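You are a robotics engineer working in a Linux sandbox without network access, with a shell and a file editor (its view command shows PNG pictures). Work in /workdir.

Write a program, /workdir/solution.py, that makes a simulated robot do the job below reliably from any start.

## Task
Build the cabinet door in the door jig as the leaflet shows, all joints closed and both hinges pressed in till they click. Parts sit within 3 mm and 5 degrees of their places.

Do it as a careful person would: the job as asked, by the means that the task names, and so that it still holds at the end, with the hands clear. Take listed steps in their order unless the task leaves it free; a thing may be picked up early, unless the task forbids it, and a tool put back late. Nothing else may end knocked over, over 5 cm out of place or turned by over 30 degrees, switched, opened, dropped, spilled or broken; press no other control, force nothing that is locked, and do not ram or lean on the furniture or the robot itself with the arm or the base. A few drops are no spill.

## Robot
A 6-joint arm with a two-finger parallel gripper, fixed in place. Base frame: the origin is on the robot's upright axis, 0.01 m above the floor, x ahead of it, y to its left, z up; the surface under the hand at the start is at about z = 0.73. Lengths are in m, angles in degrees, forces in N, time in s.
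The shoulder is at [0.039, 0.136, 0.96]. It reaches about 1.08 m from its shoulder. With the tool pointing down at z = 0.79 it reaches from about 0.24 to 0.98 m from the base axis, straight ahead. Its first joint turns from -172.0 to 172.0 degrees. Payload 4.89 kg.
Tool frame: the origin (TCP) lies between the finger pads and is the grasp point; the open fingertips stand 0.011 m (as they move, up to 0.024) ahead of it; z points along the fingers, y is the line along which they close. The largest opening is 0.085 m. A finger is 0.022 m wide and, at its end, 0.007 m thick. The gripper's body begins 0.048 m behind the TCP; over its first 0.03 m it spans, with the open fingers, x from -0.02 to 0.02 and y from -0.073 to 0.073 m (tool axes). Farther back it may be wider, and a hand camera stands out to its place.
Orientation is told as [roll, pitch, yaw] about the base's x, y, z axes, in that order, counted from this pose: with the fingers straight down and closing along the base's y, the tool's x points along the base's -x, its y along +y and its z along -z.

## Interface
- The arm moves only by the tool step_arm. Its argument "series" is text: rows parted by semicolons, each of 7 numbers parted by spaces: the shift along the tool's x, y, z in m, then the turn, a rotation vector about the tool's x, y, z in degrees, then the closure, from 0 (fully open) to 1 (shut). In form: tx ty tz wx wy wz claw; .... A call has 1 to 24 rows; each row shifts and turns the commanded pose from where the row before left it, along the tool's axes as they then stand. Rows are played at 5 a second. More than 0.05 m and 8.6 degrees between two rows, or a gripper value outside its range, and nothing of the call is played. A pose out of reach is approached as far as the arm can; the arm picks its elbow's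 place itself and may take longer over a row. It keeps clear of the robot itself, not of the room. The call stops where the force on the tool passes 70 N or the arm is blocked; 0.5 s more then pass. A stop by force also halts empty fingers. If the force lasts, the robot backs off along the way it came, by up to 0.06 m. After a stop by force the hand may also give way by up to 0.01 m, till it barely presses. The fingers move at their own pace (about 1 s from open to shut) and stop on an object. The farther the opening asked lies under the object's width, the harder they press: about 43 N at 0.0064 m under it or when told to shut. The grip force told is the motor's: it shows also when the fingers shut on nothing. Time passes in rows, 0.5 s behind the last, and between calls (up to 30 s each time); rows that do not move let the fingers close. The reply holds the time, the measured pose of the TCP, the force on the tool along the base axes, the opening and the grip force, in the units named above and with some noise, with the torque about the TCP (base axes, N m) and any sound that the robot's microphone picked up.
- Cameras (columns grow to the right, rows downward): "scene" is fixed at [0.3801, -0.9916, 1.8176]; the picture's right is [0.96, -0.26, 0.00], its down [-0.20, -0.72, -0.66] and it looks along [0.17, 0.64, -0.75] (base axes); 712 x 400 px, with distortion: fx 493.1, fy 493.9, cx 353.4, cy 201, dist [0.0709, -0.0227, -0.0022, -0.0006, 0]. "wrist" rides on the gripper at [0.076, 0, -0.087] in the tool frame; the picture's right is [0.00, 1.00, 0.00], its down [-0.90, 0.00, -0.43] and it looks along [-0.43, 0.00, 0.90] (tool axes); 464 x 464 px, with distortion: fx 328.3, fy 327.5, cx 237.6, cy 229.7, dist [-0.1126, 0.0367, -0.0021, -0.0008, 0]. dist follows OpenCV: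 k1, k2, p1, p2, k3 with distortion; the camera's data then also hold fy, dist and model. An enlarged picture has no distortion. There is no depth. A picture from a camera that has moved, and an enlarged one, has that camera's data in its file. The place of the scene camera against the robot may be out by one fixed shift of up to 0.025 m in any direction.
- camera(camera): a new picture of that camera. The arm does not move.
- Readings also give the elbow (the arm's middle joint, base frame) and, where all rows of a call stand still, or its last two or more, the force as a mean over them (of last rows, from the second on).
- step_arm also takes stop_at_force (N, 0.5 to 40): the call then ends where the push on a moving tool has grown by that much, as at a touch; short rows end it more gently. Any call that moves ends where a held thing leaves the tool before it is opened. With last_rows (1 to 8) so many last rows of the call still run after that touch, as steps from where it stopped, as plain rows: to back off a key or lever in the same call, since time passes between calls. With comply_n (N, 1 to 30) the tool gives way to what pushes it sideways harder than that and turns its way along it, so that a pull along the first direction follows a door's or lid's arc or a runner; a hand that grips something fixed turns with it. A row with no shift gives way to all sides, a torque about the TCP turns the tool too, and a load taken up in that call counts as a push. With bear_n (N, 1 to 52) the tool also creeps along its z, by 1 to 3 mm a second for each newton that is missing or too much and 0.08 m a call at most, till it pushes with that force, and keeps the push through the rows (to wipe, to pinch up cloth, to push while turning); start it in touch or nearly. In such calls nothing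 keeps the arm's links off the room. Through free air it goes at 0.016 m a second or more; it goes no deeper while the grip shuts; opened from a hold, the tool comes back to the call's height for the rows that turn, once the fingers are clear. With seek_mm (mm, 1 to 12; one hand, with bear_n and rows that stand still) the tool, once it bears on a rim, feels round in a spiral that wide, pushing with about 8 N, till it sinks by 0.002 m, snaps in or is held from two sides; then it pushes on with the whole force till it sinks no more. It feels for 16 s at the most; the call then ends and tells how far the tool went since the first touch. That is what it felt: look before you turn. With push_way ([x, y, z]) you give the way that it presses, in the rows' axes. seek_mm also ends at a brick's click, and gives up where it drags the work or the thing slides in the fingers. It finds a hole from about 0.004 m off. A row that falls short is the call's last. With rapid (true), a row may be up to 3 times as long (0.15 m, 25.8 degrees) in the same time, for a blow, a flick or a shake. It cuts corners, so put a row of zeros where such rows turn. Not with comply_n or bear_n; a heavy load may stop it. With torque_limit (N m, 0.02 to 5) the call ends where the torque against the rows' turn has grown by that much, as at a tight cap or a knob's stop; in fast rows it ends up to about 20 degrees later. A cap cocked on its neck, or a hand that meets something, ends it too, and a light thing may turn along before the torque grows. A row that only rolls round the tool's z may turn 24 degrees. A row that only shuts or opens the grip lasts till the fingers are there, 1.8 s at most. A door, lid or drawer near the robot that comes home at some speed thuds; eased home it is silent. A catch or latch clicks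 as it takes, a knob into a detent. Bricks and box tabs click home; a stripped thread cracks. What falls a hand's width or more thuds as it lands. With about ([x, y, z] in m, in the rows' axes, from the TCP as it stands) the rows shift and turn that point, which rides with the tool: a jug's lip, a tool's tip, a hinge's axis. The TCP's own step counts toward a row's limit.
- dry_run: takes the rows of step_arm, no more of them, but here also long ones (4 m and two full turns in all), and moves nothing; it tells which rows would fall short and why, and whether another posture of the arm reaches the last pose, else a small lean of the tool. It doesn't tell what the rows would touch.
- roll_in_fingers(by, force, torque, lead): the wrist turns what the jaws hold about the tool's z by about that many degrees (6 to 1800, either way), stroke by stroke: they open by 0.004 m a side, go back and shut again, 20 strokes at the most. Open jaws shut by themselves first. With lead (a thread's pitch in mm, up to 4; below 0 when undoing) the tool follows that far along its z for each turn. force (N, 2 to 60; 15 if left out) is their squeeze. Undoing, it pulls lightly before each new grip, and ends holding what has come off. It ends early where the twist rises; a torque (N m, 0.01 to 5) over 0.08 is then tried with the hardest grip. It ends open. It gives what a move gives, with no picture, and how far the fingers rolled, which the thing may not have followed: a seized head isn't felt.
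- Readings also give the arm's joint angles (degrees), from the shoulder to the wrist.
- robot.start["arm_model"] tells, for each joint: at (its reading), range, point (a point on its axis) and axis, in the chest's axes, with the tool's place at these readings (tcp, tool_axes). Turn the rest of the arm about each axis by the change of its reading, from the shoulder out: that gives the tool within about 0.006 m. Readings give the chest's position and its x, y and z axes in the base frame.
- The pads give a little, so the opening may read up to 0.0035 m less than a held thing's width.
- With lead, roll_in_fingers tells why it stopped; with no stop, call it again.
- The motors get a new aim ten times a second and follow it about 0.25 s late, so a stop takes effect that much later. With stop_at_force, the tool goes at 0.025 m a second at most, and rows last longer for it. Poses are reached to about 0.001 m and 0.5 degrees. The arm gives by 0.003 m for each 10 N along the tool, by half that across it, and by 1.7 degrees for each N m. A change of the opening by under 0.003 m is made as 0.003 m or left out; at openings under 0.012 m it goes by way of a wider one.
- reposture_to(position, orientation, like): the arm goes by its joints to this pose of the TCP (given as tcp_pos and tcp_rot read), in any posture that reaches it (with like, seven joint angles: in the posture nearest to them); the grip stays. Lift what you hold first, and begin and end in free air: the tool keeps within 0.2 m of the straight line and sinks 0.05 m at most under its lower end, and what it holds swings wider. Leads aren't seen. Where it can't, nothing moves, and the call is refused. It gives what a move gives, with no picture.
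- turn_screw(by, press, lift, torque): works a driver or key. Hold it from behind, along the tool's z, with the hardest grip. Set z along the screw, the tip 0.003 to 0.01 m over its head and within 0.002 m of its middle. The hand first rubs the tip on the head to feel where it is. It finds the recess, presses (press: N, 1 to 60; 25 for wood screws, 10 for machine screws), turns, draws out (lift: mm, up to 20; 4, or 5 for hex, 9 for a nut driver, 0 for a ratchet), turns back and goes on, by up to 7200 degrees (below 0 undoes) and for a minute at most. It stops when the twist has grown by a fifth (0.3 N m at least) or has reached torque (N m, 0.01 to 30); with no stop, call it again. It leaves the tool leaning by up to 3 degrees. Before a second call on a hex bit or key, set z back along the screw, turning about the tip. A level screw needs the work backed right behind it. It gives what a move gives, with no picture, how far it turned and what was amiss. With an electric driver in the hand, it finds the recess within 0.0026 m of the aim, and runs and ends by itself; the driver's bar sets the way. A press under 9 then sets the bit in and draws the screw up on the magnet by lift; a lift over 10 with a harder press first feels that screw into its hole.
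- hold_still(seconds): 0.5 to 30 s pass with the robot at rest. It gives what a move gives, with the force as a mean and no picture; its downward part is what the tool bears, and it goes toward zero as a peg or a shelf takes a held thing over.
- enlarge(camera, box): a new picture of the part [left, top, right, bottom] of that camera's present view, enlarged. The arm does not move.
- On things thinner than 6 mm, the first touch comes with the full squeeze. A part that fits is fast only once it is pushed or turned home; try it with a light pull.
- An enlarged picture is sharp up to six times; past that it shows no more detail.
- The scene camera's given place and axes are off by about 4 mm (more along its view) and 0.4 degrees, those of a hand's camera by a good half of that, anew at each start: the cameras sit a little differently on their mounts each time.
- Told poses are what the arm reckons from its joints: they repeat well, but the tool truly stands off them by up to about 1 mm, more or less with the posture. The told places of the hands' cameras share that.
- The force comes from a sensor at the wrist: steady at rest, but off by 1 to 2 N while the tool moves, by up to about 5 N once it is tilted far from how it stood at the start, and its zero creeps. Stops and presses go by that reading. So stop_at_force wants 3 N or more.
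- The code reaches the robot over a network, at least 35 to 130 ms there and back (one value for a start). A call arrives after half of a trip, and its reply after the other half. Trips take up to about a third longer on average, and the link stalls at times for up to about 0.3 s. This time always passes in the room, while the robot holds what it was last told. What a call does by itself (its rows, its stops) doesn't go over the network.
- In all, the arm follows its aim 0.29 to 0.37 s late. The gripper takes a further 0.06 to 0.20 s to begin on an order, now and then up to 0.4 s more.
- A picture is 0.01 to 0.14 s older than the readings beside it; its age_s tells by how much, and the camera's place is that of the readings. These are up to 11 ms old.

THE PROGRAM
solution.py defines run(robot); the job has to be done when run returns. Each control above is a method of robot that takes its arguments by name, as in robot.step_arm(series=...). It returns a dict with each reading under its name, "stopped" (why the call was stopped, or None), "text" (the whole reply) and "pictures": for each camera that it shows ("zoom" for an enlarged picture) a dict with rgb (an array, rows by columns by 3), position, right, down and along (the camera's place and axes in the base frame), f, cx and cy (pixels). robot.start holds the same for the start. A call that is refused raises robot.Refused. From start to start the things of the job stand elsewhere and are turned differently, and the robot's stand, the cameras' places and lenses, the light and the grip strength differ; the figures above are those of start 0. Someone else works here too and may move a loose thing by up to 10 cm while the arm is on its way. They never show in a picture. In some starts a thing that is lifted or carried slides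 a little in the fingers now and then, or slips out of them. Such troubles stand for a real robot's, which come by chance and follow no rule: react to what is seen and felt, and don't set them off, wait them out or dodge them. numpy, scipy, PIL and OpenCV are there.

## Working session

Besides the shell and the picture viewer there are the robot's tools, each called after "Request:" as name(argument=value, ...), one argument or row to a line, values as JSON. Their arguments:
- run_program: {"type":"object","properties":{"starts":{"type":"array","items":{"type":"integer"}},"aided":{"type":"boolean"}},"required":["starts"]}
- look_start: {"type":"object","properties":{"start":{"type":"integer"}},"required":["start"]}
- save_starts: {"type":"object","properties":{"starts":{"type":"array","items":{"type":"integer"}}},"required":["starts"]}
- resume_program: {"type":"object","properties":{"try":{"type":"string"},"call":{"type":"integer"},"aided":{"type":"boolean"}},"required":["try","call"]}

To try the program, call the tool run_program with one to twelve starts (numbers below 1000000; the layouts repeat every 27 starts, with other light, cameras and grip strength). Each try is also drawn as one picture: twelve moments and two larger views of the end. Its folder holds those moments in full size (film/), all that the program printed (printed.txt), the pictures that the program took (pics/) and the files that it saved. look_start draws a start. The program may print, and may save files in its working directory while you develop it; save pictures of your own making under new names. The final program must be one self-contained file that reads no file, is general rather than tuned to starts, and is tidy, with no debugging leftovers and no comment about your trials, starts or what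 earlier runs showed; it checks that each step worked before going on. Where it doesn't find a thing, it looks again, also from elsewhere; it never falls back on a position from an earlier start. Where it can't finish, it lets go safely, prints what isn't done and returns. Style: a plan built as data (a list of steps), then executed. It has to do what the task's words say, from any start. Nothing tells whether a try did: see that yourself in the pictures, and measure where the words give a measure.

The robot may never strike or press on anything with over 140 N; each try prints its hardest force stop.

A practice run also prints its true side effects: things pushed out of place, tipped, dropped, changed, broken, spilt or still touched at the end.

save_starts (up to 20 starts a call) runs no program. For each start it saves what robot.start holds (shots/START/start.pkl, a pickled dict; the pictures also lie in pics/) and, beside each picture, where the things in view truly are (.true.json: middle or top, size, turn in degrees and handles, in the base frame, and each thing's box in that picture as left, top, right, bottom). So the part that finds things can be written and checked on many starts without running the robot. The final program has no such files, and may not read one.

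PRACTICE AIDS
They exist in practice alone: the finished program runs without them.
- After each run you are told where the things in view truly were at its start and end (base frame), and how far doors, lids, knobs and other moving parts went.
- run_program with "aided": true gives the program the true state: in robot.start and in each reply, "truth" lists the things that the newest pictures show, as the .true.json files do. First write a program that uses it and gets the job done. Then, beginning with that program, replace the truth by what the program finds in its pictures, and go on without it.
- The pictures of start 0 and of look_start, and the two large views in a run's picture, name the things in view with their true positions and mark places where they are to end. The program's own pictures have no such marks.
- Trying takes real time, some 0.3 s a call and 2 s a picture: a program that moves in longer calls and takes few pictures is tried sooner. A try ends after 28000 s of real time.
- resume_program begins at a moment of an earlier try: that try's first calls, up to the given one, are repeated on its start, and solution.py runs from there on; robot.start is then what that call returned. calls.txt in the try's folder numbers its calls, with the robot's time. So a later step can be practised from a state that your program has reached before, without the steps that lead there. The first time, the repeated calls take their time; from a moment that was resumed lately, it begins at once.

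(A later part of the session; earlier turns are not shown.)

```bash
cd /workdir && cat src/f_find.py src/g_room.py src/i_grips.py
```

```text
class Evidence:
    """Edges and colours of several views, gathered in level layers over a patch of the bench."""

    CELL, LAYER, DIRECTIONS = 2.5 * MM, 6 * MM, 12

    def __init__(self, eye, views, low, high, level, depth=13):
        self.low, self.level, self.taken = np.asarray(low, float), level, []
        self.size = np.ceil((np.asarray(high) - low) / self.CELL).astype(int)
        self.layers = np.array([self._layer(eye, views, level + i * self.LAYER) for i in range(depth)])

    def _layer(self, eye, views, height):
        total = np.zeros((self.size[1], self.size[0], 7), np.float32)
        for view in views:
            T = inv(eye.camera(view)) @ shift(*self.low, height)
            lens = np.array([[view.f, 0, view.centre[0]], [0, view.f, view.centre[1]], [0, 0, 1]])
            mapping = lens @ (T[:3, [0, 1, 3]] * [self.CELL, self.CELL, 1])
            tones, colours, clear = (cv2.warpPerspective(image, mapping, tuple(self.size), flags=cv2.INTER_LINEAR | cv2.WARP_INVERSE_MAP)
                                     for image in (view.tones, view.colours, view.clear.astype(np.float32)))
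            dx, dy = cv2.Sobel(tones, -1, 1, 0, scale=0.25), cv2.Sobel(tones, -1, 0, 1, scale=0.25)
            ones = np.ones((1, 3), np.float32)
            cosine, sine = cv2.transform(dx * dx - dy * dy, ones), cv2.transform(2 * dx * dy, ones)
            strength = cv2.magnitude(cosine, sine) + 0.09 ** 2
            clear = cv2.erode(clear, None)
            total += cv2.merge([cosine / strength, sine / strength, colours, np.ones_like(clear)]) * clear[..., None]
        cosine, sine, *colours, _ = cv2.split(total / (total[..., 6:] + 0.3))
        angles = 2 * np.pi * np.arange(self.DIRECTIONS, dtype=np.float32) / self.DIRECTIONS
        edges = [cosine * np.cos(a) + sine * np.sin(a) for a in angles]
        edges = [(edge + cv2.dilate(edge, None)) / 2 for edge in edges]
        return (np.clip(edges + colours, 0, 1) * 255).astype(np.uint8)

    def erase(self, thing):
        """Take out the edges and the colour that a found thing accounts for; others may still lie under it."""
        self.taken.append((thing.shape.solids, thing.pose))
        mask = np.zeros(self.layers.shape[2:], np.uint8)
        for solid in thing.shape.solids:
            cells = (apply(thing.pose, solid.corners)[:, :2] - self.low) / self.CELL
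            cv2.fillConvexPoly(mask, cv2.convexHull(cells.round().astype(np.int32)), 1)
        covered = cv2.dilate(mask, None) > 0
        if thing.shape is not JIG:
            self.layers[:, :self.DIRECTIONS, covered] = 55
        self.layers[:, self.DIRECTIONS + thing.shape.colour, covered] = 100

    def _pattern(self, shape, posture):
        """Edge points (as many lengthwise as crosswise), their directions and skin points, as seen from above."""
        eye = apply(inv(posture), 10 * Z)
        top = len(self.layers) - 0.5

        def in_sight(points, wanted):
            return np.flatnonzero(wanted & (apply(posture, points)[:, 2] < top * self.LAYER) & ~shape.hides(eye, points))

        up = posture[2, :3]
        facing = shape.normals @ up > 0.05
        flat = np.abs(shape.tangents @ up) < 0.6
        plain = in_sight(shape.points, ((facing[0] != facing[1]) | (facing[0] & shape.sharp)) & flat)
        kinds = [plain[shape.lengthwise[plain] == kind] for kind in (True, False)]
        edges = np.concatenate([evenly(kind if len(kind) else plain, 32) for kind in kinds])
        skin = evenly(in_sight(shape.skin, shape.skin_normals @ up > 0.5), 24)
        tangents = shape.tangents[edges] @ posture[:3, :3].T
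        return apply(posture, shape.points[edges]), heading(tangents.T) + 90, apply(posture, shape.skin[skin])

    def _mean(self, points, channel, cells):
        """For each cell, the mean evidence at these points about it."""
        _, channels, rows, columns = self.layers.shape
        x, y, layer = (points / [self.CELL, self.CELL, self.LAYER]).round().astype(int).T
        offsets = ((layer * channels + channel) * rows + y) * columns + x
        return self.layers.ravel().take(offsets[:, None] + cells, mode="clip").mean(0) / 255

    def guesses(self, shape, count, postures=None, yaws=(0, 360)):
        """The likeliest poses of the shape, well apart from each other."""
        columns, colour = self.size[0], self.DIRECTIONS + shape.colour
        found = []
        for posture in postures or lying_poses(shape):
            edges, normals, skin = self._pattern(shape, posture)
            anchor = skin[np.linalg.norm(skin - skin.mean(0), axis=1).argmin()]
            coloured = (self.layers[round(anchor[2] / self.LAYER), colour] > 100).astype(np.uint8)
            cells = np.flatnonzero(cv2.dilate(coloured, None, iterations=12))
            cells = cells[(cells // columns + cells % columns) % 2 == 0]
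            for yaw in np.arange(*yaws, min(7, np.degrees(2 * self.CELL / shape.radius))):
                T = turn(Z, yaw) @ shift(-anchor[0], -anchor[1])
                turned_edges, turned_skin = apply(T, edges), apply(T, skin)
                direction = ((normals + yaw) / 180 * self.DIRECTIONS).round().astype(int) % self.DIRECTIONS
                likely = cells[self._mean(turned_skin[::3], colour, cells) > 0.2]
                likely = likely[np.argsort(-self._mean(turned_edges[::4], direction[::4], likely))[:300]]
                scores = np.sqrt(self._mean(turned_edges[:32], direction[:32], likely) * self._mean(turned_skin, colour, likely)
                                 * self._mean(turned_edges[32:], direction[32:], likely))
                for i in np.argsort(-scores)[:6]:
                    place = self.low + np.array([likely[i] % columns, likely[i] // columns]) * self.CELL
                    found.append((scores[i], shift(*place, self.level) @ T @ posture))
        kept, taken = [], boxes(*self.taken) if self.taken else None
        for _, T in sorted(found, key=lambda item: -item[0])[:2500]:
            rivals = [other for other in kept if np.linalg.norm(apply(T, shape.middle) - apply(other, shape.middle)) < 0.03]
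            reached = shape is LEAFLET or np.linalg.norm(T[:2, 3]) < 1.15
            if reached and len(rivals) < 4 and all(mismatch(shape, T, other) > 10 * MM for other in rivals):
                if taken is None or box_gap(boxes((shape.solids[:3], T)), taken) > -overlap_allowed(shape) - 4 * MM:
                    kept.append(T)
            if len(kept) == count:
                break
        return kept


def overlap_allowed(shape):
    """How deep the boxes of a thing may seem to lie in those of others."""
    return (14 if shape in (HINGE, LEAFLET, SLAT, SLAT_BLOCK) else 4) * MM


def mismatch(shape, A, B):
    """How far the shape's corners lie apart between two poses, twins counting as the same."""
    return min(np.linalg.norm(apply(A @ twin, shape.corners) - apply(B, shape.corners), axis=1).max()
               for twin in shape.twins)


# ---------------------------------------------------------------- keeping clear

Boxes = namedtuple("Boxes", "middles axes halves")


def boxes(*placed):
    """The boxes round the solids of each (solids, pose)."""
    rows = [(apply(T, solid.middle), T[:3, :3], solid.half) for solids, T in placed for solid in solids]
    return Boxes(*map(np.array, zip(*rows)))


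def carried(group, T):
    return Boxes(apply(T, group.middles), T[:3, :3] @ group.axes, group.halves)


def boxes_of(thing, place=None):
    return boxes((thing.shape.solids, thing.pose if place is None else place))


@functools.lru_cache(maxsize=None)
def hand_boxes(gap_mm):
    return boxes((hand_solids(gap_mm), np.eye(4)))


def ball_gaps(middles, radii, group):
    """The distance from each ball to each box."""
    local = np.einsum("abi,bij->abj", middles[:, None] - group.middles, group.axes)
    return np.linalg.norm(np.maximum(np.abs(local) - group.halves, 0), axis=2) - radii[:, None]


def box_gap(first, second, enough=0.05):
    """The least distance between two groups of boxes, up to enough; below zero where they overlap."""
    i, j = np.nonzero(ball_gaps(first.middles, np.linalg.norm(first.halves, axis=1), second) < enough)
    if not len(i):
        return enough
    A, B = first.axes[i].transpose(0, 2, 1), second.axes[j].transpose(0, 2, 1)
    axes = unit(np.concatenate([A, B, np.cross(A[:, :, None], B[:, None]).reshape(-1, 9, 3) + 1e-9], axis=1))
    gaps = np.abs(axes @ (first.middles[i] - second.middles[j])[..., None])
    gaps -= np.abs(axes @ first.axes[i]) @ first.halves[i, :, None] + np.abs(axes @ second.axes[j]) @ second.halves[j, :, None]
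    return min(enough, gaps.max(1).min())


class Room:
    """Tells how far the robot, with what it holds, keeps from the bench and the things on it."""

    def __init__(self, kinematics, level, things):
        self.kinematics = kinematics
        self.things = boxes(*[(thing.shape.solids, thing.pose) for thing in things]) if things else None
        top = Boxes(np.array([[1.3, 0, level - 0.5]]), np.eye(3)[None], np.array([[1, 2, 0.5]]))
        self.all = Boxes(*map(np.concatenate, zip(top, self.things))) if things else top

    def clearance(self, tool, gap, load=None):
        """Below zero where the pose is out of reach or touches. The load is boxes in the tool frame."""
        q = self.kinematics.angles(tool)
        if q is None:
            return -1.0
        middles, radii = self.kinematics.balls(q)
        hand = carried(hand_boxes(round(gap / MM)), tool)
        gaps = [ball_gaps(middles, radii, self.all).min() - 5 * MM, box_gap(hand, self.all),
                ball_gaps(middles[:10], radii[:10], hand).min()]
        if load is not None:
            load = carried(load, tool)
            gaps += [box_gap(load, self.all), ball_gaps(middles, radii, load).min()]
        return min(gaps)

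    def passes(self, poses, gap, load, margin):
        return all(self.clearance(T, gap, load) >= margin for T in poses)

    def swing(self, A, B):
        """Poses from A to B with all joints turning evenly, or None."""
        start, end = self.kinematics.angles(A, slack=5), self.kinematics.angles(B)
        if start is None or end is None:
            return None
        fine = [self.kinematics.tool(q) for q in np.linspace(start, end, int(np.abs(end - start).max()) + 2)[1:-1]]
        poses = [A]
        for T, following in zip(fine, fine[1:] + [B]):
            distance, angle = apart(poses[-1], following)
            if distance > 0.042 or angle > 7:
                poses.append(T)
        return poses[1:] + [B]

    def routes(self, start, goal, gap, load):
        """Free ways from start to goal, each as poses, the short ones first."""
        margin = np.clip(min(self.clearance(T, gap, load) for T in (start, goal)) - 2 * MM, 1 * MM, 0.025)

        def raised(T):
            inward = -unit(T[:3, 3] * [1, 1, 0])
            ways = [[T] + line(T, moved(T, up * Z + back * inward), 0.04)
                    for up, back in ((0.07, 0), (0.15, 0), (0.05, 0.1), (0.15, 0.12), (0.25, 0), (0.25, 0.08),
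                                     (0.33, 0.05), (0.3, 0.2), (0.1, 0.22))]
            least = min(margin, self.clearance(T, gap, load))
            return [[T]] + [way for way in ways if self.passes(way[1:], gap, load, max(least, -0.01))]

        def stops(A, B):
            yield []
            dice = np.random.default_rng(0)
            ends = self.kinematics.angles(A, slack=5), self.kinematics.angles(B)
            for _ in range(8 if all(q is not None for q in ends) else 0):
                yield [self.kinematics.tool(np.mean(ends, 0) + dice.normal([0, -20, 10, 0, 0, 0], [20, 12, 15, 25, 10, 40]))]

        pairs = sorted(itertools.product(raised(start), raised(goal)), key=lambda pair: len(pair[0]) + len(pair[1]))
        searches = [(out, home, stops(out[-1], home[-1])) for out, home in pairs]
        for _ in range(9):
            for out, home, choices in searches:
                corners = [out[-1], *next(choices, []), home[-1]]
                legs = [self.swing(a, b) for a, b in zip(corners, corners[1:])]
                if all(leg and self.passes(leg[::3] + leg[1::3] + leg[2::3], gap, load, margin) for leg in legs):
                    way = out + [T for leg in legs for T in leg] + home[-2::-1]
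                    halves = [between(a, b, share) for a, b in zip(way, way[1:]) for share in (0.33, 0.67)]
                    if self.passes(halves[2:], gap, load, margin / 2):
                        yield way[1:]


# ---------------------------------------------------------------- grips

Grip = namedtuple("Grip", "tool width inward cost")


def pinches(middle, size, closing, inward, offsets, tilts, depths):
    """Grips on a bar (mm), each with the tool's pose in the part's frame.

    The fingers close along one of the bar's axes and come in along another, tilted about the first.
    Offsets along the third axis, tilts and depths come as {value: cost}.
    """
    width, lengthwise = np.abs(closing) @ size * MM, np.abs(np.cross(closing, inward))
    grips = []
    for offset, tilt, depth, side in itertools.product(offsets, tilts, depths, (1, -1)):
        sine, cosine = np.sin(np.radians(tilt)), np.cos(np.radians(tilt))
        along = cosine * inward + sine * lengthwise
        tip = middle + offset * lengthwise + (depth - 11 * abs(sine) - np.abs(inward) @ size / 2) * inward
        axes = np.c_[np.cross(side * closing, along), side * closing, along]
        tool = pose(axes, tip * MM - finger_reach(width) * along)
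        grips.append(Grip(tool, width, inward, offsets[offset] + tilts[tilt] + depths[depth]))
    return grips


def either_way(costs):
    return {sign * value: cost for value, cost in costs.items() for sign in (1, -1)}


@functools.lru_cache(maxsize=None)
def grips_for(shape):
    """All grips on the shape, the best first."""
    origin, grips = np.zeros(3), []
    for way in (1, -1):
        if shape in (PLAIN_STILE, HINGE_STILE):
            size, tilts = (390, 19, 50), either_way({0: 0, 20: 1})
            grips += pinches(origin, size, Y, way * Z, either_way({30: 0, 0: 1, 50: 2}), tilts, {22: 0, 14: 1})
            grips += pinches(origin, size, Z, way * Y, either_way({0: 0, 30: 0.2, 50: 2}), tilts, {12: 0})
        elif shape in (END_RAIL, CENTER_RAIL):
            size = (np.ptp(shape.corners[:, 0]) / MM, 19, 144)
            offsets, tilts = either_way({0: 0, 20: 0.2, 40: 0.8, 58: 2}), either_way({45: 0, 30: 0.1, 15: 0.2, 0: 0.2, 60: 1})
            grips += pinches(origin, size, X, way * Y, offsets, tilts, {16.5: 0, 12: 2, 7: 5, 5: 7})
            grips += pinches(origin, size, Y, way * X, offsets, tilts, {28: 0, 16: 1.5})
        elif shape is SLAT:
            size = (139, 6, 39.5)
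            grips += pinches(origin, size, Y, way * Z, either_way({0: 0, 20: 2}), either_way({0: 0, 25: 3}), {16: 0, 11: 1})
            grips += pinches(origin, size, Z, way * Y, either_way({0: 0, 20: 0.5, 38: 2}), either_way({0: 0, 25: 2}), {11: 0, 4.5: 1})
        else:
            arm, size = np.array([0, -37, 8.5]), (17.5, 51, 13.9)
            tilts = {45: 0, 30: 0.5, 60: 0.5, 15: 1, 0: 1.5, -15: 2, -30: 2.5, -45: 3}
            grips += pinches(arm, size, X, way * Z, {10: 0, 0: 0.5, -10: 1.5}, tilts, {16: 0, 12: 1})
    if shape is HINGE:
        grips += pinches(arm, size, X, Y, {0: 0}, either_way({0: 1, 20: 0.5, 40: 0}), {32: 0})
    return sorted(grips, key=lambda grip: grip.cost)
```

```bash
cd /workdir && cat src/h_bench.py
```

```text
# ---------------------------------------------------------------- the bench

COARSE = (8, 7, 6, 5, 4, 3, 2.5, 2, 1.5)
FINE = (3, 2.5, 2, 1.5, 1, 0.8, 0.6, 0.5)
FIXED = spread(1e-4, 1e-5)
STANDING = spread((10, 10, 0.4), (0.1, 0.1, 6))
PARTS = PLAIN_STILE, HINGE_STILE, END_RAIL, CENTER_RAIL, SLAT, HINGE
FURNITURE = JIG, RAIL_BLOCK, SLAT_BLOCK, SLAT_ROW
SIDE_STAND = -1
BENCH_AREA = (0.33, -0.9), (1.25, 0.72)
WORK_SPACE = block(300, 1150, 2)
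SWEEP = ([(0.62, y, 0, 8) for y in (0.34, 0.08, -0.18, -0.44)] + [(0.83, y, 0, -6) for y in (-0.44, -0.18, 0.08, 0.34)]
         + [(0.7, y, 75, -4) for y in (0.38, 0.16, -0.06, -0.3)] + [(0.72, y, -85, -4) for y in (-0.5, -0.26, -0.02, 0.22)]
         + [(0.72, y, -160, -4) for y in (0.1, -0.14)])


def bench_colour(views):
    return np.median(np.vstack([view.rgb[view.clear][::7] for view in views]), axis=0)


def believable(shape):
    """The likeness from which a thing counts as seen."""
    return {HINGE: 0.42, JIG: 0.3, LEAFLET: 0.15, SLAT_BLOCK: 0.15, SLAT: 0.42}.get(shape, 0.5)


def gazing(point, distance, yaw, pitch):
    """The tool pose that has the point amid the part of the picture that the fingers leave free."""
    camera = tool_down(yaw, pitch) @ CAMERA
    ray = unit(camera[:3, 2] - 0.2 * camera[:3, 1])
    return pose(camera[:3, :3], point - distance * ray) @ inv(CAMERA)


class Bench:
    """What stands where, and the looking and travelling that keep this knowledge fresh."""

    def __init__(self, robot):
        self.robot, self.arm, self.eye = robot, Arm(robot), Eye()
        self.things, self.level = [], 0.8
        self.side_camera = camera_pose(robot.start["pictures"]["scene"])
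        self.tint = self.side_tint = self.jig = self.area = self.last_seen = None
        self.stands = itertools.count()

    def all(self, *shapes):
        return [thing for thing in self.things if thing.shape in shapes]

    def loose(self, *shapes):
        return [thing for thing in self.all(*shapes) if thing.seat is None]

    @property
    def held(self):
        return next((thing for thing in self.things if thing.held), None)

    def room(self, without=(), extra=()):
        things = [thing for thing in self.things if not thing.held and thing not in without]
        return Room(self.arm.kinematics, self.level, things + list(extra))

    def overhang(self, points):
        """How far these points stand out of the area that is known to be bench."""
        return (points[:, :2] @ self.area[:, :2].T + self.area[:, 2]).max()

    def check_hold(self):
        if self.held and self.arm.gap < 2 * MM:
            self.lose(self.held, "slipped out of the fingers")

    def travel(self, goal):
        """Go to a tool pose by a free way; what is held stays over the bench if it can."""
        arm, thing = self.arm, self.held
        ways = self.room().routes(arm.aim, goal, arm.gap, boxes_of(thing) if thing else None)
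        way = next(ways, None)
        if way is None:
            raise Setback("there is no free way for the arm")
        if thing:
            way = next((way for way in itertools.chain([way], itertools.islice(ways, 12))
                        if self.overhang(np.array([apply(T, thing.middle) for T in way])) < 0), way)
            way = [between(arm.aim, way[0], 0.35), *way[:-1], between([arm.aim, *way][-2], goal, 0.65), goal]
        arrived = arm.play(way, rest=2)
        self.check_hold()
        if not arrived:
            raise Setback(f"the arm was stopped on its way ({arm.reading['stopped']})")

    def stand_clear(self):
        self.travel(moved(tool_down(), (0.42, 0.15, 1.15)))

    # ---- pictures

    def frame(self, name, camera, points, border):
        """The box of a camera's picture that holds these points, with a border of some pixels."""
        lens = self.robot.start["pictures"][name]
        size = np.array(lens["rgb"].shape[1::-1])
        local = apply(inv(camera), points)
        flat = np.clip(local[:, :2] / np.maximum(local[:, 2:], 0.02), -0.56 * size / lens["f"], 0.56 * size / lens["f"])
        square = (flat ** 2).sum(1, keepdims=True)
        pixels = lens["f"] * flat * (1 + lens["dist"][0] * square + lens["dist"][1] * square ** 2) + (lens["cx"], lens["cy"])
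        half = size * np.clip(((np.ptp(pixels, axis=0) / 2 + border) / size).max(), 1 / 12, 1 / 2)
        middle = np.clip((pixels.min(0) + pixels.max(0)) / 2, half, size - half)
        return [int(v) for v in (*(middle - half), *(middle + half))]

    def snap(self, *subjects):
        """Views of the hand camera: the whole picture, and one enlarged on each set of points that it shows."""
        def view_of(box):
            view = HandView(self.robot.enlarge(camera="wrist", box=box)["pictures"]["zoom"], stand, self.arm.gap)
            if self.tint is not None:
                view.develop(self.tint)
            return view

        stand, side = next(self.stands), len(self.robot.start["pictures"]["wrist"]["rgb"])
        whole = view_of([0, 0, side, side])
        camera = self.eye.camera(whole)
        frames = [self.frame("wrist", camera, points, 14) for points in subjects
                  if np.abs(whole.project(apply(inv(camera), points.mean(0))) - whole.centre).max() < side / 2]
        return [whole] + [view_of(box) for box in frames if box[2] - box[0] < 0.82 * side]

    def side_view(self, points):
        """A view of the fixed camera, enlarged on these points."""
        arm, box = self.arm, self.frame("scene", self.side_camera, points, 14)
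        view = SideView(self.robot.enlarge(camera="scene", box=box)["pictures"]["zoom"], SIDE_STAND, arm.gap,
                        self.side_camera, arm.at, arm.kinematics.balls(arm.angles))
        if self.side_tint is None:
            self.side_tint = bench_colour([view])
        view.develop(self.side_tint)
        return view

    def sweep(self, turned=0):
        """Views of the whole bench from high above."""
        self.arm.opening = OPEN
        views = []
        for x, y, yaw, pitch in SWEEP:
            tool = gazing((x, y, 0.74), 0.43, yaw + turned, pitch)
            if self.room().clearance(tool, OPEN) > 0.01:
                self.travel(tool)
                views += self.snap()
        return views

    def stands_for(self, thing, count, distance, sides=()):
        """Tool poses that show the thing from well apart, if possible also from the given sides."""
        room, options = self.room(), []
        marks = apply(thing.pose, evenly(thing.shape.skin, 30))
        others = [(inv(other.pose), other) for other in self.things
                  if other is not thing and np.linalg.norm(other.middle - thing.middle) < other.shape.radius + distance]
        for yaw, pitch in itertools.product(range(-150, 151, 30), (22, 5, -15, -32)[:3 + bool(len(sides))]):
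            for reach in (distance, distance + 0.08, distance + 0.16):
                tool = gazing(thing.middle, reach, yaw, pitch)
                eye = (tool @ CAMERA)[:3, 3]
                ray = unit(thing.middle - eye)
                if room.clearance(tool, OPEN) > 0.02:
                    hidden = np.zeros(len(marks), bool)
                    for back, other in others:
                        hidden |= other.shape.hides(apply(back, eye), apply(back, marks))
                    options.append((tool, ray, 2 * hidden.mean() + 2 * (reach - distance), self.arm.kinematics.angles(tool)))
                    break
        chosen, rays, q = [], [], self.arm.angles
        for side in [*sides, *[np.zeros(3)] * count][:min(count, len(options))]:
            def cost(option):
                parted = min([np.linalg.norm(option[1] - ray) for ray in rays], default=0)
                return option[2] + 2 * option[1] @ side - 2 * min(parted, 0.75) + np.abs(option[3] - q).max() / 250
            tool, ray, _, q = options.pop(min(range(len(options)), key=lambda i: cost(options[i])))
            chosen.append(tool)
            rays.append(ray)
        return chosen

    def look_at(self, thing, count=2, distance=0.25, sides=(), enlarged=True):
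        stands, views = self.stands_for(thing, count, distance, sides), []
        while stands:
            turns = [np.abs(self.arm.kinematics.angles(tool) - self.arm.angles).max() for tool in stands]
            self.travel(stands.pop(int(np.argmin(turns))))
            if self.arm.gap < OPEN - 2 * MM:
                self.arm.set_opening(OPEN)
            views += self.snap(*[thing.corners] * enlarged)
        return views

    # ---- finding

    def showing(self, thing, views, scene, least=0.15, most=8):
        """Those views that show the thing best, and at least this share of it."""
        def shown(view):
            share = self.eye.unhidden(view, thing, marks, scene).mean()
            return (share > least) * share / np.linalg.norm(self.eye.camera(view)[:3, 3] - thing.middle)

        marks = evenly(thing.shape.skin, 40)
        shares = [shown(view) for view in views]
        return [views[i] for i in np.argsort(shares)[::-1][:most] if shares[i] > 0]

    def fitted(self, shape, place, views, reaches=COARSE, instead=None, leeway=spread(10, 6)):
        """A thing fitted from this pose and its likeness, which is nil where it would lie inside another."""
        thing, scene = Thing(shape, place), [other for other in self.things if other is not instead]
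        views, wanted = self.showing(thing, views, scene), min(3, len(views))
        self.eye.fit([thing], views, scene, reaches, {thing: STANDING if shape in FURNITURE else leeway})
        sunk = -box_gap(boxes_of(thing), self.room(without=[instead, *self.all(LEAFLET)]).all)
        return thing, self.eye.likeness(thing, views, scene) * (sunk < overlap_allowed(shape)) * min(1, len(views) / wanted)

    def likeliest(self, evidence, views, shapes, count=10, **search):
        """The thing of these shapes that the views bear out best, or None."""
        tried = [self.fitted(shape, T, views) for shape in shapes for T in evidence.guesses(shape, count, **search)]
        thing, likeness = max(tried, key=lambda pair: pair[1], default=(None, 0))
        return thing if thing and likeness > believable(thing.shape) else None

    def evidence(self, views):
        evidence = Evidence(self.eye, views, *BENCH_AREA, self.level)
        for thing in self.things:
            if thing.seat is None or thing.shape is PLAIN_STILE:
                evidence.erase(thing)
        return evidence

    def find_level(self, views):
        """The bench's height and, roughly, the camera's seat, from the hinge stile that lies flat on the bench."""
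        postures = [shift(z=lift) @ resting_poses(HINGE_STILE)[0] for lift in np.arange(0, 0.07, Evidence.LAYER)]
        tried = []
        for place in Evidence(self.eye, views, *BENCH_AREA, 0.705, 17).guesses(HINGE_STILE, 4, postures):
            for end_for_end in (0, 180):
                eye, stile = Eye(), Thing(HINGE_STILE, place @ turn(Y, end_for_end))
                eye.fit([stile], views, [], (12, 12, 10) + COARSE, {stile: spread(10, (0.3, 6, 0.3))}, learn_mount=True)
                tried.append((eye.likeness(stile, views, []), eye, stile))
        likeness, eye, stile = max(tried, key=lambda item: item[0], default=(0, None, None))
        if likeness < believable(HINGE_STILE):
            raise Setback("the bench was not found")
        self.eye, self.level = eye, stile.middle[2] - 9.5 * MM

    def missing(self):
        return [shape for shape, count in KIT.items() if len(self.all(shape)) < count]

    def add_rack(self, row, views):
        """Add the slat block and its slats. The row found may be out by a slot: its end slats tell."""
        def ends_seen(place):
            return min(self.fitted(SLAT, place @ RACK_SLOTS[i], views, COARSE[3:])[1] for i in (0, -1))

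        place = max((row.pose @ shift(y=slots * 36 * MM) for slots in (0, 1, -1)), key=ends_seen)
        self.things += [Thing(SLAT_BLOCK, place)] + [Thing(SLAT, place @ slot) for slot in RACK_SLOTS]

    def find_missing(self, views):
        """Add what the views show of the things not found yet. Returns the names of needed ones still missing."""
        evidence = self.evidence(views)
        if SLAT_BLOCK in self.missing() and (row := self.likeliest(evidence, views, [SLAT_ROW], 8, postures=resting_poses(SLAT_ROW))):
            self.add_rack(row, views)
        searches = [([shape], {"count": 5, "postures": resting_poses(shape)[:1]}) for shape in (HINGE_STILE, PLAIN_STILE, JIG, RAIL_BLOCK)]
        searches += [([LEAFLET], {"count": 4, "postures": resting_poses(LEAFLET), "yaws": (-135, -45)}), ([HINGE_STILE, PLAIN_STILE], {})]
        searches += [([END_RAIL, CENTER_RAIL], {}), ([HINGE], {"count": 20}), ([SLAT], {"count": 20})]
        searches += [([shape], {"count": 20, "postures": fallen_poses(shape)}) for shape in PARTS]
        for shapes, search in searches:
            while thing := self.likeliest(evidence, views, [shape for shape in shapes if shape in self.missing()], **search):
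                self.things.append(thing)
                evidence.erase(thing)
        return [shape.name for shape in self.missing() if shape not in (LEAFLET, RAIL_BLOCK)]

    def forget_moved(self, views):
        """Forget the loose things that the views ought to show and do not."""
        for thing in self.loose(*PARTS, RAIL_BLOCK):
            if len(self.showing(thing, views, [other for other in self.things if other is not thing], least=0.6)) > 1:
                if self.fitted(thing.shape, thing.pose, views, FINE, instead=thing)[1] < 0.5 * believable(thing.shape):
                    self.things.remove(thing)

    def lose(self, thing, why):
        """Strike a part off, to be looked for again about where it was."""
        self.things.remove(thing)
        self.last_seen = apply(thing.place(self.arm.at), thing.shape.middle)
        raise Setback(f"the {thing.shape.name} {why}")

    def find_again(self):
        """Look for lost parts: round where one was last seen, then all over the bench."""
        spot = Thing(HINGE, shift(*self.last_seen[:2], self.level + 0.02))
        for look in (lambda: self.look_at(spot, 5, 0.36, enlarged=False), self.sweep, lambda: self.sweep(turned=35)):
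            views = look()
            self.forget_moved(views)
            missing = self.find_missing(views)
            if not missing:
                self.last_seen = None
                return
        raise GiveUp("not found again: " + ", ".join(missing))

    def orient_jig(self, views):
        """Turn the jig's frame so that its label, which marks the hinge side, lies toward -Y."""
        strip = np.array([(x, y, 0) for x in range(-62, 63, 4) for y in (-40, -28)]) * MM

        def whiteness(T):
            shares = [np.zeros(5)]
            for view in views:
                pixels = view.project(apply(inv(self.eye.camera(view)) @ T, strip))
                shares.append(sample(view.colours, pixels[None])[0, view.shows(pixels), GREY])
            return np.concatenate(shares).mean()

        self.jig.pose = max((self.jig.pose, self.jig.pose @ turn(Z, 180)), key=whiteness)

    def calibrate(self, views):
        """Learn the camera's seat and the bench's height from the large things, seen from all round."""
        large = self.all(JIG, PLAIN_STILE, HINGE_STILE, RAIL_BLOCK, END_RAIL, CENTER_RAIL)
        self.eye.fit(large, views, self.things, FINE, learn_mount=True)
        feet = [2 * thing.middle[2] - np.sort(thing.corners[:, 2])[-4:].mean()
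                for thing in self.all(PLAIN_STILE, HINGE_STILE, RAIL_BLOCK)]
        self.level = float(np.median(feet))
        self.jig.pose = shift(*self.jig.pose[:2, 3], self.level + 12 * MM) @ turn(Z, heading(self.jig.pose[:3, 0]))
        self.eye.fit([self.jig], views, self.things, FINE, {self.jig: spread((2, 2, 0.05), (0.01, 0.01, 1))})
        slats = self.all(SLAT)
        self.eye.fit(slats, views, self.things, COARSE[3:], {slat: spread((4, 1, 1), 0.3) for slat in slats})

    def calibrate_side(self):
        """Learn where the fixed camera truly stands, from the things that the hand camera has found."""
        marks = self.all(JIG, PLAIN_STILE, HINGE_STILE, RAIL_BLOCK, END_RAIL, CENTER_RAIL) + self.all(SLAT)[::3]
        fixed = dict.fromkeys(marks, FIXED)

        def tried(camera, views, reaches):
            for view in views:
                view.told = camera
            camera = camera @ self.eye.fit(marks, views, self.things, reaches, fixed, sway=spread(12, 0.4))[SIDE_STAND]
            for view in views:
                view.told = camera
            return np.mean([self.eye.support(mark, views, self.things) for mark in marks]), camera

        wide = [self.side_view(np.vstack([thing.corners for thing in self.all(JIG, HINGE_STILE)]))]
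        starts = [self.side_camera @ shift(x, y) for x, y in itertools.product(np.linspace(-0.03, 0.03, 5), repeat=2)]
        _, self.side_camera = max((tried(start, wide, (12, 10, 8, 6, 4, 3)) for start in starts), key=lambda pair: pair[0])
        subjects = [self.all(*shapes) for shapes in ([JIG], [HINGE_STILE, PLAIN_STILE], [SLAT], [RAIL_BLOCK, CENTER_RAIL])]
        close = [self.side_view(np.vstack([thing.corners for thing in things])) for things in subjects]
        _, self.side_camera = tried(self.side_camera, close, FINE)

    def identify(self, views):
        self.tint = bench_colour(views)
        for view in views:
            view.develop(self.tint)
        self.find_level(views)
        return self.find_missing(views)

    def survey(self):
        """Find the jig and every part."""
        self.things, self.level = [], 0.8
        views = self.sweep()
        if self.identify(views):
            views += self.sweep(turned=35)
            if missing := self.find_missing(views):
                raise Setback("not found: " + ", ".join(missing))
        self.jig, = self.all(JIG)
        self.jig.seat = SEATS["jig"]
        along = self.jig.pose[:3, 0]
        ends = [apply(self.jig.pose, block((end * 70, end * 220), (-110, 45), (0, 30)).corners) for end in (1, -1)]
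        for tool in sorted(self.stands_for(self.jig, 3, 0.34, (along, -along)), key=lambda T: -self.arm.kinematics.angles(T)[5]):
            self.travel(tool)
            views += self.snap(*ends)
        self.orient_jig(views)
        self.calibrate(views)
        self.stand_clear()
        self.calibrate_side()
        corners = np.vstack([thing.corners for thing in self.things] + [self.jig.middle + WORK_SPACE.corners])
        self.area = ConvexHull(corners[corners[:, 2] < self.level + 0.03, :2]).equations
```

```bash
cd /workdir && cat src/j_hands.py dev_tools.py dev_run.py dev_drop.py lg.sh
```

```text
# ---------------------------------------------------------------- taking and putting

Hold = namedtuple("Hold", "grip twin opening start goal cost")
SMALL_PARTS = END_RAIL, CENTER_RAIL, SLAT, HINGE
ROUND_THE_DOOR = Shape("room to work on the door", PALE, [block(440, (-70, 400), (-12, 250))], spacing=60)
SLIDES = ([(size * np.sin(way), size * np.cos(way), 0) for size in (5, 10) for way in np.arange(8) * np.pi / 4]
          + [(0, down, side * angle) for down in (0, 5) for side in (1, -1) for angle in (4, 9, 16)])


class Worker(Bench):
    """Takes loose parts up, keeps an eye on them in the hand and puts them down."""

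    def __init__(self, robot):
        super().__init__(robot)
        self.grip = self.taken_from = self.in_hand = self.last_support = None
        self.rack_drawn, self.laid_aside = 0.0, []

    # ---- choosing a hold

    def way_in(self, room, place, grip):
        """(cost, opening, pose to start from) for taking a part at this place, or None."""
        tool = place @ grip.tool
        if tool[2, 2] > -0.3 or room.clearance(tool, grip.width) < 1.2 * MM:
            return None
        for cost, spare in enumerate((18, 12, 8, 5)):
            opening = grip.width + spare * MM
            for back in (-tool[:3, 2], -place[:3, :3] @ grip.inward, Z):
                path = [moved(tool, back * distance) for distance in (0, 0.015, 0.035, 0.06)]
                if room.passes(path, opening + 2 * MM, None, 1.2 * MM):
                    return cost + self.strain(tool), opening, path[-1]
        return None

    def strain(self, tool):
        """Grows from 0 as the arm nears the limits of its joints."""
        kinematics = self.arm.kinematics
        q = kinematics.angles(tool)
        return 2 * ramp(np.minimum(q - kinematics.low, kinematics.high - q), 10, 0).sum()

    def best_hold(self, thing, goal_for=lambda grip: (0, None), place=None, limit=np.inf, extra=()):
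        """The best way to take the thing, or None. goal_for(grip) gives (cost, the thing's goal) or None."""
        room, place = self.room([thing], extra), thing.pose if place is None else place
        best = None
        for grip in grips_for(thing.shape):
            if grip.cost >= limit:
                break
            ending = goal_for(grip)
            for twin in thing.shape.twins if ending and grip.cost + ending[0] < limit else ():
                entry = self.way_in(room, place @ twin, grip)
                if entry and grip.cost + entry[0] + ending[0] < limit:
                    limit = grip.cost + entry[0] + ending[0]
                    best = Hold(grip, twin, *entry[1:], ending[1], limit)
        return best

    def free_places(self, thing):
        """Poses in which the thing would lie well clear of all else on the bench: the two handiest for each turn."""
        rack, = self.all(SLAT_BLOCK)
        reserved = [Thing(SLAT_BLOCK, rack.pose @ shift(y=y)) for y in (-0.15, 0.15)] + [Thing(ROUND_THE_DOOR, self.jig.pose)]
        others, places = self.room([thing], reserved).things, []
        postures = resting_poses(thing.shape)[{HINGE: slice(2), SLAT: slice(1, 2)}.get(thing.shape, slice(1))]
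        for posture, yaw in itertools.product(postures, range(0, 360, 30)):
            turned, spots = turn(Z, yaw) @ shift(*-apply(posture, thing.shape.middle)[:2]) @ posture, []
            for x, y in itertools.product(np.arange(0.45, 0.9, 0.035), np.arange(-0.6, 0.6, 0.035)):
                place = moved(turned, (x, y, self.level))
                if self.overhang(apply(place, thing.shape.corners)) < 0 and (gap := box_gap(boxes_of(thing, place), others)) > 0.015:
                    spots.append((np.linalg.norm(place[:3, 3] - thing.middle) - 12 * gap + 2 * abs(np.hypot(x, y) - 0.68), place))
            places += [place for _, place in sorted(spots, key=lambda pair: pair[0])[:8:7]]
        return places

    def onto(self, thing, places):
        """The goal_for of best_hold for putting the thing down at one of these (cost, place)."""
        room = self.room(without=[thing])

        def goal_for(grip):
            for cost, place in places:
                if entry := self.way_in(room, place, grip):
                    return cost + entry[0], place
            return None

        return goal_for

    def covering(self, shape, place, but=None):
        """The loose small parts that are in the way of lifting a shape from this place, the highest first."""
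        def blocks(other):
            gaps = [box_gap(boxes((shape.solids, moved(place, up * MM * Z))), boxes_of(other)) for up in (0, 6, 14, 25, 45)]
            return min(gaps) < min(gaps[0], 0) - 2 * MM

        return sorted((other for other in self.loose(*SMALL_PARTS) if other is not but and blocks(other)), key=lambda other: -other.middle[2])

    # ---- taking

    def refresh(self, thing):
        """Look at a loose part from close by."""
        shape = thing.shape
        sides = (thing.pose[:3, 0], -thing.pose[:3, 0]) if shape is END_RAIL else ()
        views = self.look_at(thing, 2, max(0.2, 1.6 * shape.radius), sides)
        places = [thing.pose, thing.pose @ turn(Z, 180)] if shape is END_RAIL else [thing.pose]
        tried = [self.fitted(shape, place, views, reaches, instead=thing) for place in places for reaches in (FINE, COARSE + FINE[4:])]
        found, likeness = max(tried, key=lambda pair: pair[1])
        if likeness < believable(shape):
            self.lose(thing, "is not where it was")
        thing.pose = found.pose

    def touch_down(self, way):
        """Bring the fingertips just onto what a thin part lies on."""
        arm = self.arm
        arm.wait()
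        free = arm.force
        for _ in range(4):
            arm.go(moved(arm.aim, 1.2 * MM * way), rest=2)
            if (free - arm.force) @ way > 1.5:
                return

    def grasp(self, thing, hold):
        arm, grip, shape = self.arm, hold.grip, thing.shape
        thing.pose = thing.pose @ hold.twin
        arm.opening = hold.opening
        self.travel(hold.start)
        found, likeness = self.fitted(shape, thing.pose, self.snap(), FINE, instead=thing, leeway=spread(0.7, 0.5))
        if likeness < 0.7 * believable(shape) or mismatch(shape, found.pose, thing.pose) > 4 * MM:
            raise Setback(f"the {shape.name} does not lie under the fingers")
        thing.pose = found.pose
        tool = thing.pose @ grip.tool
        arm.go(between(arm.aim, tool, 0.4))
        if not arm.go(tool, 4 * MM, rest=1, stop_at_force=10) and apart(arm.at, tool)[0] > 2 * MM:
            arm.go(hold.start)
            raise Setback(f"the fingers met something beside the {shape.name}")
        if shape is SLAT and grip.width > 0.02:
            self.touch_down(tool[:3, 2])
        arm.set_opening(0)
        if not -4 * MM < arm.gap - grip.width < 2 * MM:
            arm.set_opening(max(hold.opening, arm.gap + 4 * MM))
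            arm.go(hold.start)
            raise Setback(f"the fingers missed the {shape.name}")
        self.grip, self.taken_from = grip, thing.pose
        thing.pose, thing.held = inv(arm.at) @ thing.pose, True
        thing.pose = self.in_hand = moved(thing.pose, -Y * (thing.pose @ grip.tool)[1, 3])
        self.last_support = 1.0

    def take(self, thing, hold):
        self.grasp(thing, hold)
        arm, room, load = self.arm, self.room(), boxes_of(thing)
        path = []
        for height in (0, 3, 8, 16, 30, 45, 55, *range(70, 220, 15)):
            clearance = room.clearance(tool := moved(arm.aim, height * MM * Z), arm.gap, load)
            if height > 3 and clearance < -0.02:
                break
            path.append(tool)
            if height >= 55 and clearance > 3 * MM:
                break
        arm.play(path)
        self.check_hold()

    # ---- holding

    def bands(self):
        """The held part's edge points in sight, parted into bands of the picture that are worth enlarging."""
        thing, camera = self.held, CAMERA @ self.eye.mount
        points = thing.shape.points[~thing.shape.hides(apply(inv(thing.pose), camera[:3, 3]), thing.shape.points)]
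        local = apply(inv(camera) @ thing.pose, points)
        flat = local[:, :2] / np.maximum(local[:, 2:], 0.01)
        seen = np.abs(flat).max(1) < 0.68
        points, rows = points[seen], flat[seen, 1]
        count = np.ceil(np.ptp(rows) / 0.5)
        band = np.minimum((rows - rows.min()) * count // np.ptp(rows), count - 1)
        return [apply(thing.place(self.arm.at), points[band == i]) for i in np.unique(band)]

    def sight_held(self, views):
        """Measure how the part sits in the fingers; it may have slid or turned between the pads."""
        thing, closing = self.held, np.abs(self.grip.tool[:3, 1])
        scene = [other for other in self.things if other is not thing]
        pads = shift(z=15 * MM)

        def tried(x, z, angle):
            start = shift(x * MM, 0, z * MM) @ pads @ turn(Y, angle) @ inv(pads) @ self.in_hand
            trial = Thing(thing.shape, start, held=True)
            self.eye.fit([trial], views, scene, FINE, {trial: spread(2 - 1.4 * closing, 0.3 + 1.2 * closing)})
            support = self.eye.joint_support(trial, views, scene)
            return support - 0.005 * np.linalg.norm((x, z, angle)), support, start, trial.pose

        tries = [tried(0, 0, 0)]
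        if tries[0][1] < self.last_support - 0.06:
            tries += [tried(*slide) for slide in SLIDES]
        _, self.last_support, self.in_hand, thing.pose = max(tries, key=lambda result: result[0])

    def held_corners(self):
        return apply(self.arm.at, self.held.corners)

    # ---- putting down

    def let_go(self, spare=10 * MM):
        """Open the fingers and draw them back."""
        thing, arm = self.held, self.arm
        thing.pose, thing.held = arm.at @ thing.pose, False
        arm.set_opening(min(OPEN, max(self.grip.width, arm.gap) + spare))
        arm.play([arm.aim @ shift(z=-back * MM) for back in (4, 10, 18, 30, 50)], rest=2)

    def put_down(self, place):
        thing, arm = self.held, self.arm
        self.travel(moved(place, 0.04 * Z) @ inv(thing.pose))
        self.sight_held(self.snap() + [self.side_view(self.held_corners())])
        arm.go(moved(place, 0.016 * Z) @ inv(thing.pose), 0.015, rest=2)
        arm.feed(-Z, [(10, 3), (10, 1.5)], 5)
        self.check_hold()
        self.let_go()

    def racked(self):
        """The slats that stand in the slat block."""
        rack, = self.all(SLAT_BLOCK)
        return [slat for slat in self.loose(SLAT) if box_gap(boxes_of(slat), boxes_of(rack)) < -9 * MM]

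    def slide_rack(self):
        """Draw the slat block near while some of its slats are out of reach, and slide it back afterwards."""
        rack, = self.all(SLAT_BLOCK)
        slats = self.racked()
        inward = -rack.pose[:3, 1] * np.sign(rack.pose[:3, 1] @ rack.middle)

        def in_reach(drawn, spare):
            tools = [moved(tool_down(heading(rack.pose[:3, 0]) % 180), slat.middle + (drawn - self.rack_drawn) * inward + 0.03 * Z)
                     for slat in slats]
            return all(self.arm.kinematics.angles(tool, -spare) is not None for tool in tools)

        if not slats or in_reach(self.rack_drawn, 6) and (self.rack_drawn < 0.01 or not in_reach(0, 8)):
            return
        length = next((drawn for drawn in np.arange(0, 0.15, 0.01) if in_reach(drawn, 10 if drawn else 8)), 0.15) - self.rack_drawn
        handle = max(slats, key=lambda slat: slat.middle @ inward)
        self.refresh(handle)
        hold = self.best_hold(handle)
        if hold is None:
            raise Setback("the slat block cannot be slid along")
        self.grasp(handle, hold)
        before = self.arm.at[:3, 3]
        self.arm.feed(inward * np.sign(length), [(abs(length) / MM, 5)], 25)
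        self.arm.go(moved(self.arm.aim, -2 * MM * inward * np.sign(length)))
        gone = (self.arm.at[:3, 3] - before) @ inward
        self.let_go()
        self.rack_drawn += gone
        for thing in {rack, *slats} - {handle}:
            thing.pose = moved(thing.pose, gone * inward)
        views = self.look_at(rack, 2, 0.33)
        self.eye.fit(slats, views, self.things, COARSE, {slat: spread((5, 3, 0.5), (0.3, 0.3, 2)) for slat in slats})
        if np.median([self.eye.likeness(slat, views, self.things) for slat in slats]) < believable(SLAT):
            self.lose(handle, "did not take its block along")


# ---- development only
import pickle, time, traceback
from PIL import Image, ImageDraw
_T0=time.time(); _LOG=open('log.txt','w',buffering=1); _TRUTH={}; _VIEWS=[]; _N=[0]; _NOW=[]
def log(*a): print(f'[{_N[0]} {time.time()-_T0:.0f}s]',*a,file=_LOG)
def fmt(T):
    e=Rotation.from_matrix(T[:3,:3]).as_rotvec(degrees=True); return f'{np.round(T[:3,3]*1e3,1).tolist()} {np.round(e,2).tolist()}'
class Spy:
    def __init__(s,r): s._r=r; s.start=r.start; s.Refused=r.Refused
    def __getattr__(s,n):
        f=getattr(s._r,n)
        def g(**k):
            _N[0]+=1; r=f(**k)
            for t in r.get('truth') or []: _TRUTH[(t['name'],tuple(np.round(t['centre'],2)))]=t
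            extra=[l for l in r['text'].split('\n') if not l.startswith(('time','tcp_','ft_','wrist_t','finger_gap','grip_f','joint','elbow','chest','mean','force')) and 'times; it has' not in l]
            if extra: log('   !',' | '.join(e[:150] for e in extra),r.get('ft_force'),r.get('finger_gap'))
            if r.get('truth'): _NOW[:]=r['truth']
            return r
        return g
def draw(eye,v,things,k=2):
    im=Image.fromarray(v.rgb).resize((v.rgb.shape[1]*k,v.rgb.shape[0]*k),Image.BICUBIC); dr=ImageDraw.Draw(im)
    for t in things:
        c,_=eye.visible_edges(v,t,things)
        for u in (v.project(apply(eye.relative(v,t),t.shape.points[c]))+.5)*k: dr.rectangle([u[0]-1,u[1]-1,u[0],u[1]],fill=(255,0,0) if t.held else (0,255,255))
    return im
def versus(b):
    for t in b.things:
        n={'slat':'door slat','leaflet':'door leaflet'}.get(t.shape.name,t.shape.name)
        c=[x for x in _TRUTH.values() if x['name']==n]
        if c:
            x=min(c,key=lambda x:np.linalg.norm(t.middle-x['centre'])); log('  vs',n,((t.middle-x['centre'])*1e3).round(1),x['tilt'])
_snap=Bench.snap
def snap(s,*a,**k):
    vs=_snap(s,*a,**k)
    for i,v in enumerate(vs): v.call=_N[0]-len(vs)+1+i; _VIEWS.append(dict(call=v.call,rgb=v.rgb,f=v.f,centre=v.centre,told=v.told,stand=v.stand,gap=s.arm.gap))
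    return vs
Bench.snap=snap
_side=Bench.side_view
def side(s,p):
    v=_side(s,p); v.call=_N[0]; _VIEWS.append(dict(call=v.call,rgb=v.rgb,f=v.f,centre=v.centre,told=v.told,stand=v.stand,gap=s.arm.gap,tool=v.tool,balls=s.arm.kinematics.balls(s.arm.angles))); return v
Bench.side_view=side
def state(b): return dict(extra={k:getattr(b,k,None) for k in ('rack_drawn','taken_from','last_seen','side_camera','side_tint','in_hand','last_support')},n=_N[0],target=getattr(b,'target',None) and (b.target.name,[t is b.target for t in [SEATS[b.target.name],*DETOURS.get(b.target.shape,())]].index(True)),things=[(t.shape.name,t.pose,t.held,t.seat and t.seat.name) for t in b.things],grip=getattr(b,'grip',None) and tuple(b.grip),level=b.level,tint=b.tint,area=b.area,mount=b.eye.mount,aim=b.arm.aim,opening=b.arm.opening,pictures={n:dict(p,rgb=np.zeros(p['rgb'].shape[:2]+(0,))) for n,p in b.robot.start['pictures'].items()},model=b.robot.start['arm_model'])

SHAPES={s.name:s for s in (JIG,PLAIN_STILE,HINGE_STILE,END_RAIL,CENTER_RAIL,SLAT,HINGE,RAIL_BLOCK,SLAT_BLOCK,LEAFLET)}
def restore(b,st):
    b.things=[]
    for n,p,h,s in st['things']:
        t=Thing(SHAPES[n],p); t.held=h; t.seat=SEATS.get(s); b.things.append(t)
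    b.level,b.tint,b.area,b.eye.mount=st['level'],st['tint'],st['area'],st['mount']; b.jig,=b.all(JIG)
    b.jig.seat=SEATS['jig']; b.arm.aim=st['aim']; b.arm.opening=st['opening']
    b.target=st.get('target') and [SEATS[st['target'][0]],*DETOURS.get(SEATS[st['target'][0]].shape,())][st['target'][1]]; b.grip=st.get('grip') and Grip(*st['grip']); b.__dict__.update({k:v for k,v in st.get('extra',{}).items() if v is not None})
def keep_views(): pickle.dump(_VIEWS,open('views.pkl','wb'))
def check(b,tag=''): pickle.dump(state(b),open(f'ck{_N[0]}.pkl','wb')); log('checkpoint',_N[0],tag)
def resumed(robot,path):
    st=pickle.load(open('/workdir/runs/'+path,'rb')); st=st.get('state',st)
    spy=Spy(robot); spy.start=dict(robot.start,arm_model=st['model'],pictures=st['pictures'])
    b=Builder(spy); restore(b,st); _N[0]=st.get('n',0); return b
_fit=Eye.fit
def save_views(b,views,things=()):
    for v in views: draw(b.eye,v,list({*b.things,*things})).save(f'v{v.call:04d}.jpg',quality=85)
def door(b,t): return fmt(inv(b.jig.pose)@t.place(b.arm.at))
def dforce(b): return (b.arm.force@b.jig.pose[:3,:3]).round(1).tolist()
def truth(b,*names):
    for t in _NOW:
        p=apply(inv(b.jig.pose),t['centre'])*1e3
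        if (not names or t['name'] in names) and abs(p[1])<60 and abs(p[0])<220: log('   true',t['name'],p.round(1).tolist(),t['yaw'],t['tilt'])
_sh=Builder.sight_held
def verr(t,tool=None):
    n={'slat':'door slat'}.get(t.shape.name,t.shape.name); c=[x for x in _NOW if x['name']==n]; m=apply(t.place(tool),t.shape.middle)
    return c and ((m-min(c,key=lambda x:np.linalg.norm(m-x['centre']))['centre'])*1e3).round(1).tolist()
def sh(s,views):
    t=s.held; p=t.pose; a=s.in_hand
    if s.last_support==1: pickle.dump(dict(state=state(s),views=_VIEWS[-len(views):],truth=list(_NOW)),open(f'held{_N[0]}.pkl','wb'))
    t0=time.process_time(); _sh(s,views); save_views(s,views)
    log('   held',t.shape.name,fmt(inv(p)@t.pose),'%.2f/%.2f'%(s.eye.support(t,views[:-1],s.things),s.eye.support(t,views[-1:],s.things)),'err',verr(t,s.arm.at),'SLID '+fmt(s.in_hand@inv(a)) if apart(a,s.in_hand)[0]>1e-5 else '','cpu %.0f'%(time.process_time()-t0))
Builder.sight_held=sh
_sd=Builder.sight_door
def sd(s,views):
    c=views[-1].told; r=_sd(s,views); J=s.jig.pose@shift(z=.1)
    log('   door',fmt(inv(J)@r@J),'side',(apply(inv(views[-1].told)@r,J[:3,3])-apply(inv(c),J[:3,3])).round(4)*1e3,[((inv(s.jig.pose)@t.pose)[:3,3]*1e3-t.seat.pose[:3,3]*1e3).round(1).tolist() for t in s.things if t.seat and t.shape not in (JIG,SLAT,HINGE)]); return r
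Builder.sight_door=sd
import os
def _wrap(cls,name,show):
    f=getattr(cls,name)
    def g(s,*a,**k):
        t0=time.process_time(); r=f(s,*a,**k); log(' ',name,show(s,r,*a),'cpu %.0f'%(time.process_time()-t0)); return r
    setattr(cls,name,g)
_wrap(Builder,'next_move',lambda s,r,seat:f'{r[0].shape.name} seat={r[2] and (r[2] is seat or fmt(r[2].pose))} cost {r[1].cost:.1f} grip {fmt(r[1].grip.tool)} open {r[1].opening*1e3:.0f}')
_wrap(Builder,'refresh',lambda s,r,t:f'{t.shape.name} {fmt(t.pose)} {verr(t)}')
_wrap(Builder,'take',lambda s,r,t,h:f'gap {s.arm.gap*1e3:.1f}/{h.grip.width*1e3:.1f}')
_wrap(Builder,'line_up',lambda s,r,seat,n:f'goal {fmt(inv(s.jig.pose@seat.pose)@r)} at {fmt(inv(s.jig.pose@seat.pose)@s.held.place(s.arm.at))}')
_wrap(Builder,'lower',lambda s,r,seat,n:f'{r} {door(s,s.held)} {dforce(s)}')
_wrap(Builder,'press',lambda s,r,seat,n:f'{r} {door(s,s.held)} {dforce(s)}')
_wrap(Builder,'inspect',lambda s,r,t:f'{t.seat and t.seat.name} {r} {truth(s,{"slat":"door slat"}.get(t.shape.name,t.shape.name))}')
_wrap(Builder,'find_missing',lambda s,r,v:f'{r} {[(t.shape.name,verr(t)) for t in s.things[-1:]]}')
_wrap(Builder,'touch_down',lambda s,r,v:f'tip {(s.arm.at[2,3]-finger_reach(s.arm.gap)-s.level)*1e3:.1f} F {s.arm.force}')
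_wrap(Builder,'put_down',lambda s,r,p:fmt(p))
_wrap(Builder,'survey',lambda s,r:f'{versus(s)} {fmt(s.eye.mount)} {s.level:.4f} {fmt(s.jig.pose)} side {fmt(inv(camera_pose(s.robot.start["pictures"]["scene"]))@s.side_camera)}')
_wrap(Arm,'feed',lambda s,r,*a:f'{r} {fmt(s.at)} F {s.force} T {s.torque}')
_print=print
def print(*a,**k):
    if not k: log('PRINT',*a); a=(f'[{_N[0]}]',)+a
    _print(*a,**k)
_carry=carry_out
def carry_out(b,step):
    if step.action is Builder.__mro__[2].survey or step.title.startswith('find'):
        if b.things: return
        step=step._replace(action=Builder.survey)
    elif step.arguments and b.seated(step.arguments[0]) and _RES: return
    else: check(b,step.title)
    log('STEP',step.title,'t=%.0f'%b.arm.reading['time'])
    try: return _carry(b,step)
    finally:
        if step.title.startswith('find'): pickle.dump(dict(views=_VIEWS,start=b.robot.start,truth=_TRUTH,state=state(b)),open('survey.pkl','wb'))
        _VIEWS.clear()
_run=run; _RES=[]
def run(robot):
    global Builder
    if 'arm_model' in robot.start and robot.start['time']<0.01: b=Builder(Spy(robot))
    else: b=resumed(robot,open('/workdir/resume.txt').read().strip()); _RES.append(1)
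    B=Builder; init=B.__init__
    B.__init__=lambda s,r:setattr(s,'__dict__',b.__dict__)
    try: _run(robot)
    except Exception: log(traceback.format_exc()); print('ERR',traceback.format_exc()[-300:])
    if b.jig: check(b,'end')
# injects drops at random points of carries
_DICE=np.random.default_rng(); _DROPS={}
_P={'plain stile':.7,'hinge stile':.7,'slat':.22,'end rail':.25,'center rail':.25,'cup hinge':.5}
_travel=Bench.travel; _play=Arm.play
def travel(s,goal):
    t=s.held
    if t and _DICE.random()<_P[t.shape.name]/(1+3*_DROPS.get(t.shape.name,0)*(t.shape is not SLAT))**2:
        def play(a,poses,**k):
            Arm.play=_play; n=int(_DICE.integers(1,max(2,min(len(poses)-2,16))))
            a.play(poses[:n]); a.opening=min(OPEN,a.gap+0.012); log('DROP',t.shape.name,door(s,t),'row',n,'of',len(poses)); a.play(poses[n:n+2],rest=1)
            if abs(a.at[2,2])<0.8: a.play([a.aim@shift(z=-0.03)])
            a.wait(2); a.set_opening(0); _DROPS[t.shape.name]=_DROPS.get(t.shape.name,0)+1; return False
        Arm.play=play
    try: return _travel(s,goal)
    finally: Arm.play=_play
Bench.travel=travel
#!/bin/bash
# lg.sh RUN from to [width]
grep -v "  vs \|changed by as much\|checkpoint" /workdir/runs/$1/log.txt | awk -F'[][ ]' -v a=$2 -v b=$3 '$2>=a && $2<=b' | sed 's/, /,/g; s/ cpu [01]$//; s/ [0-9]*s\]/]/; s/  */ /g' | cut -c1-${4:-170}
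```

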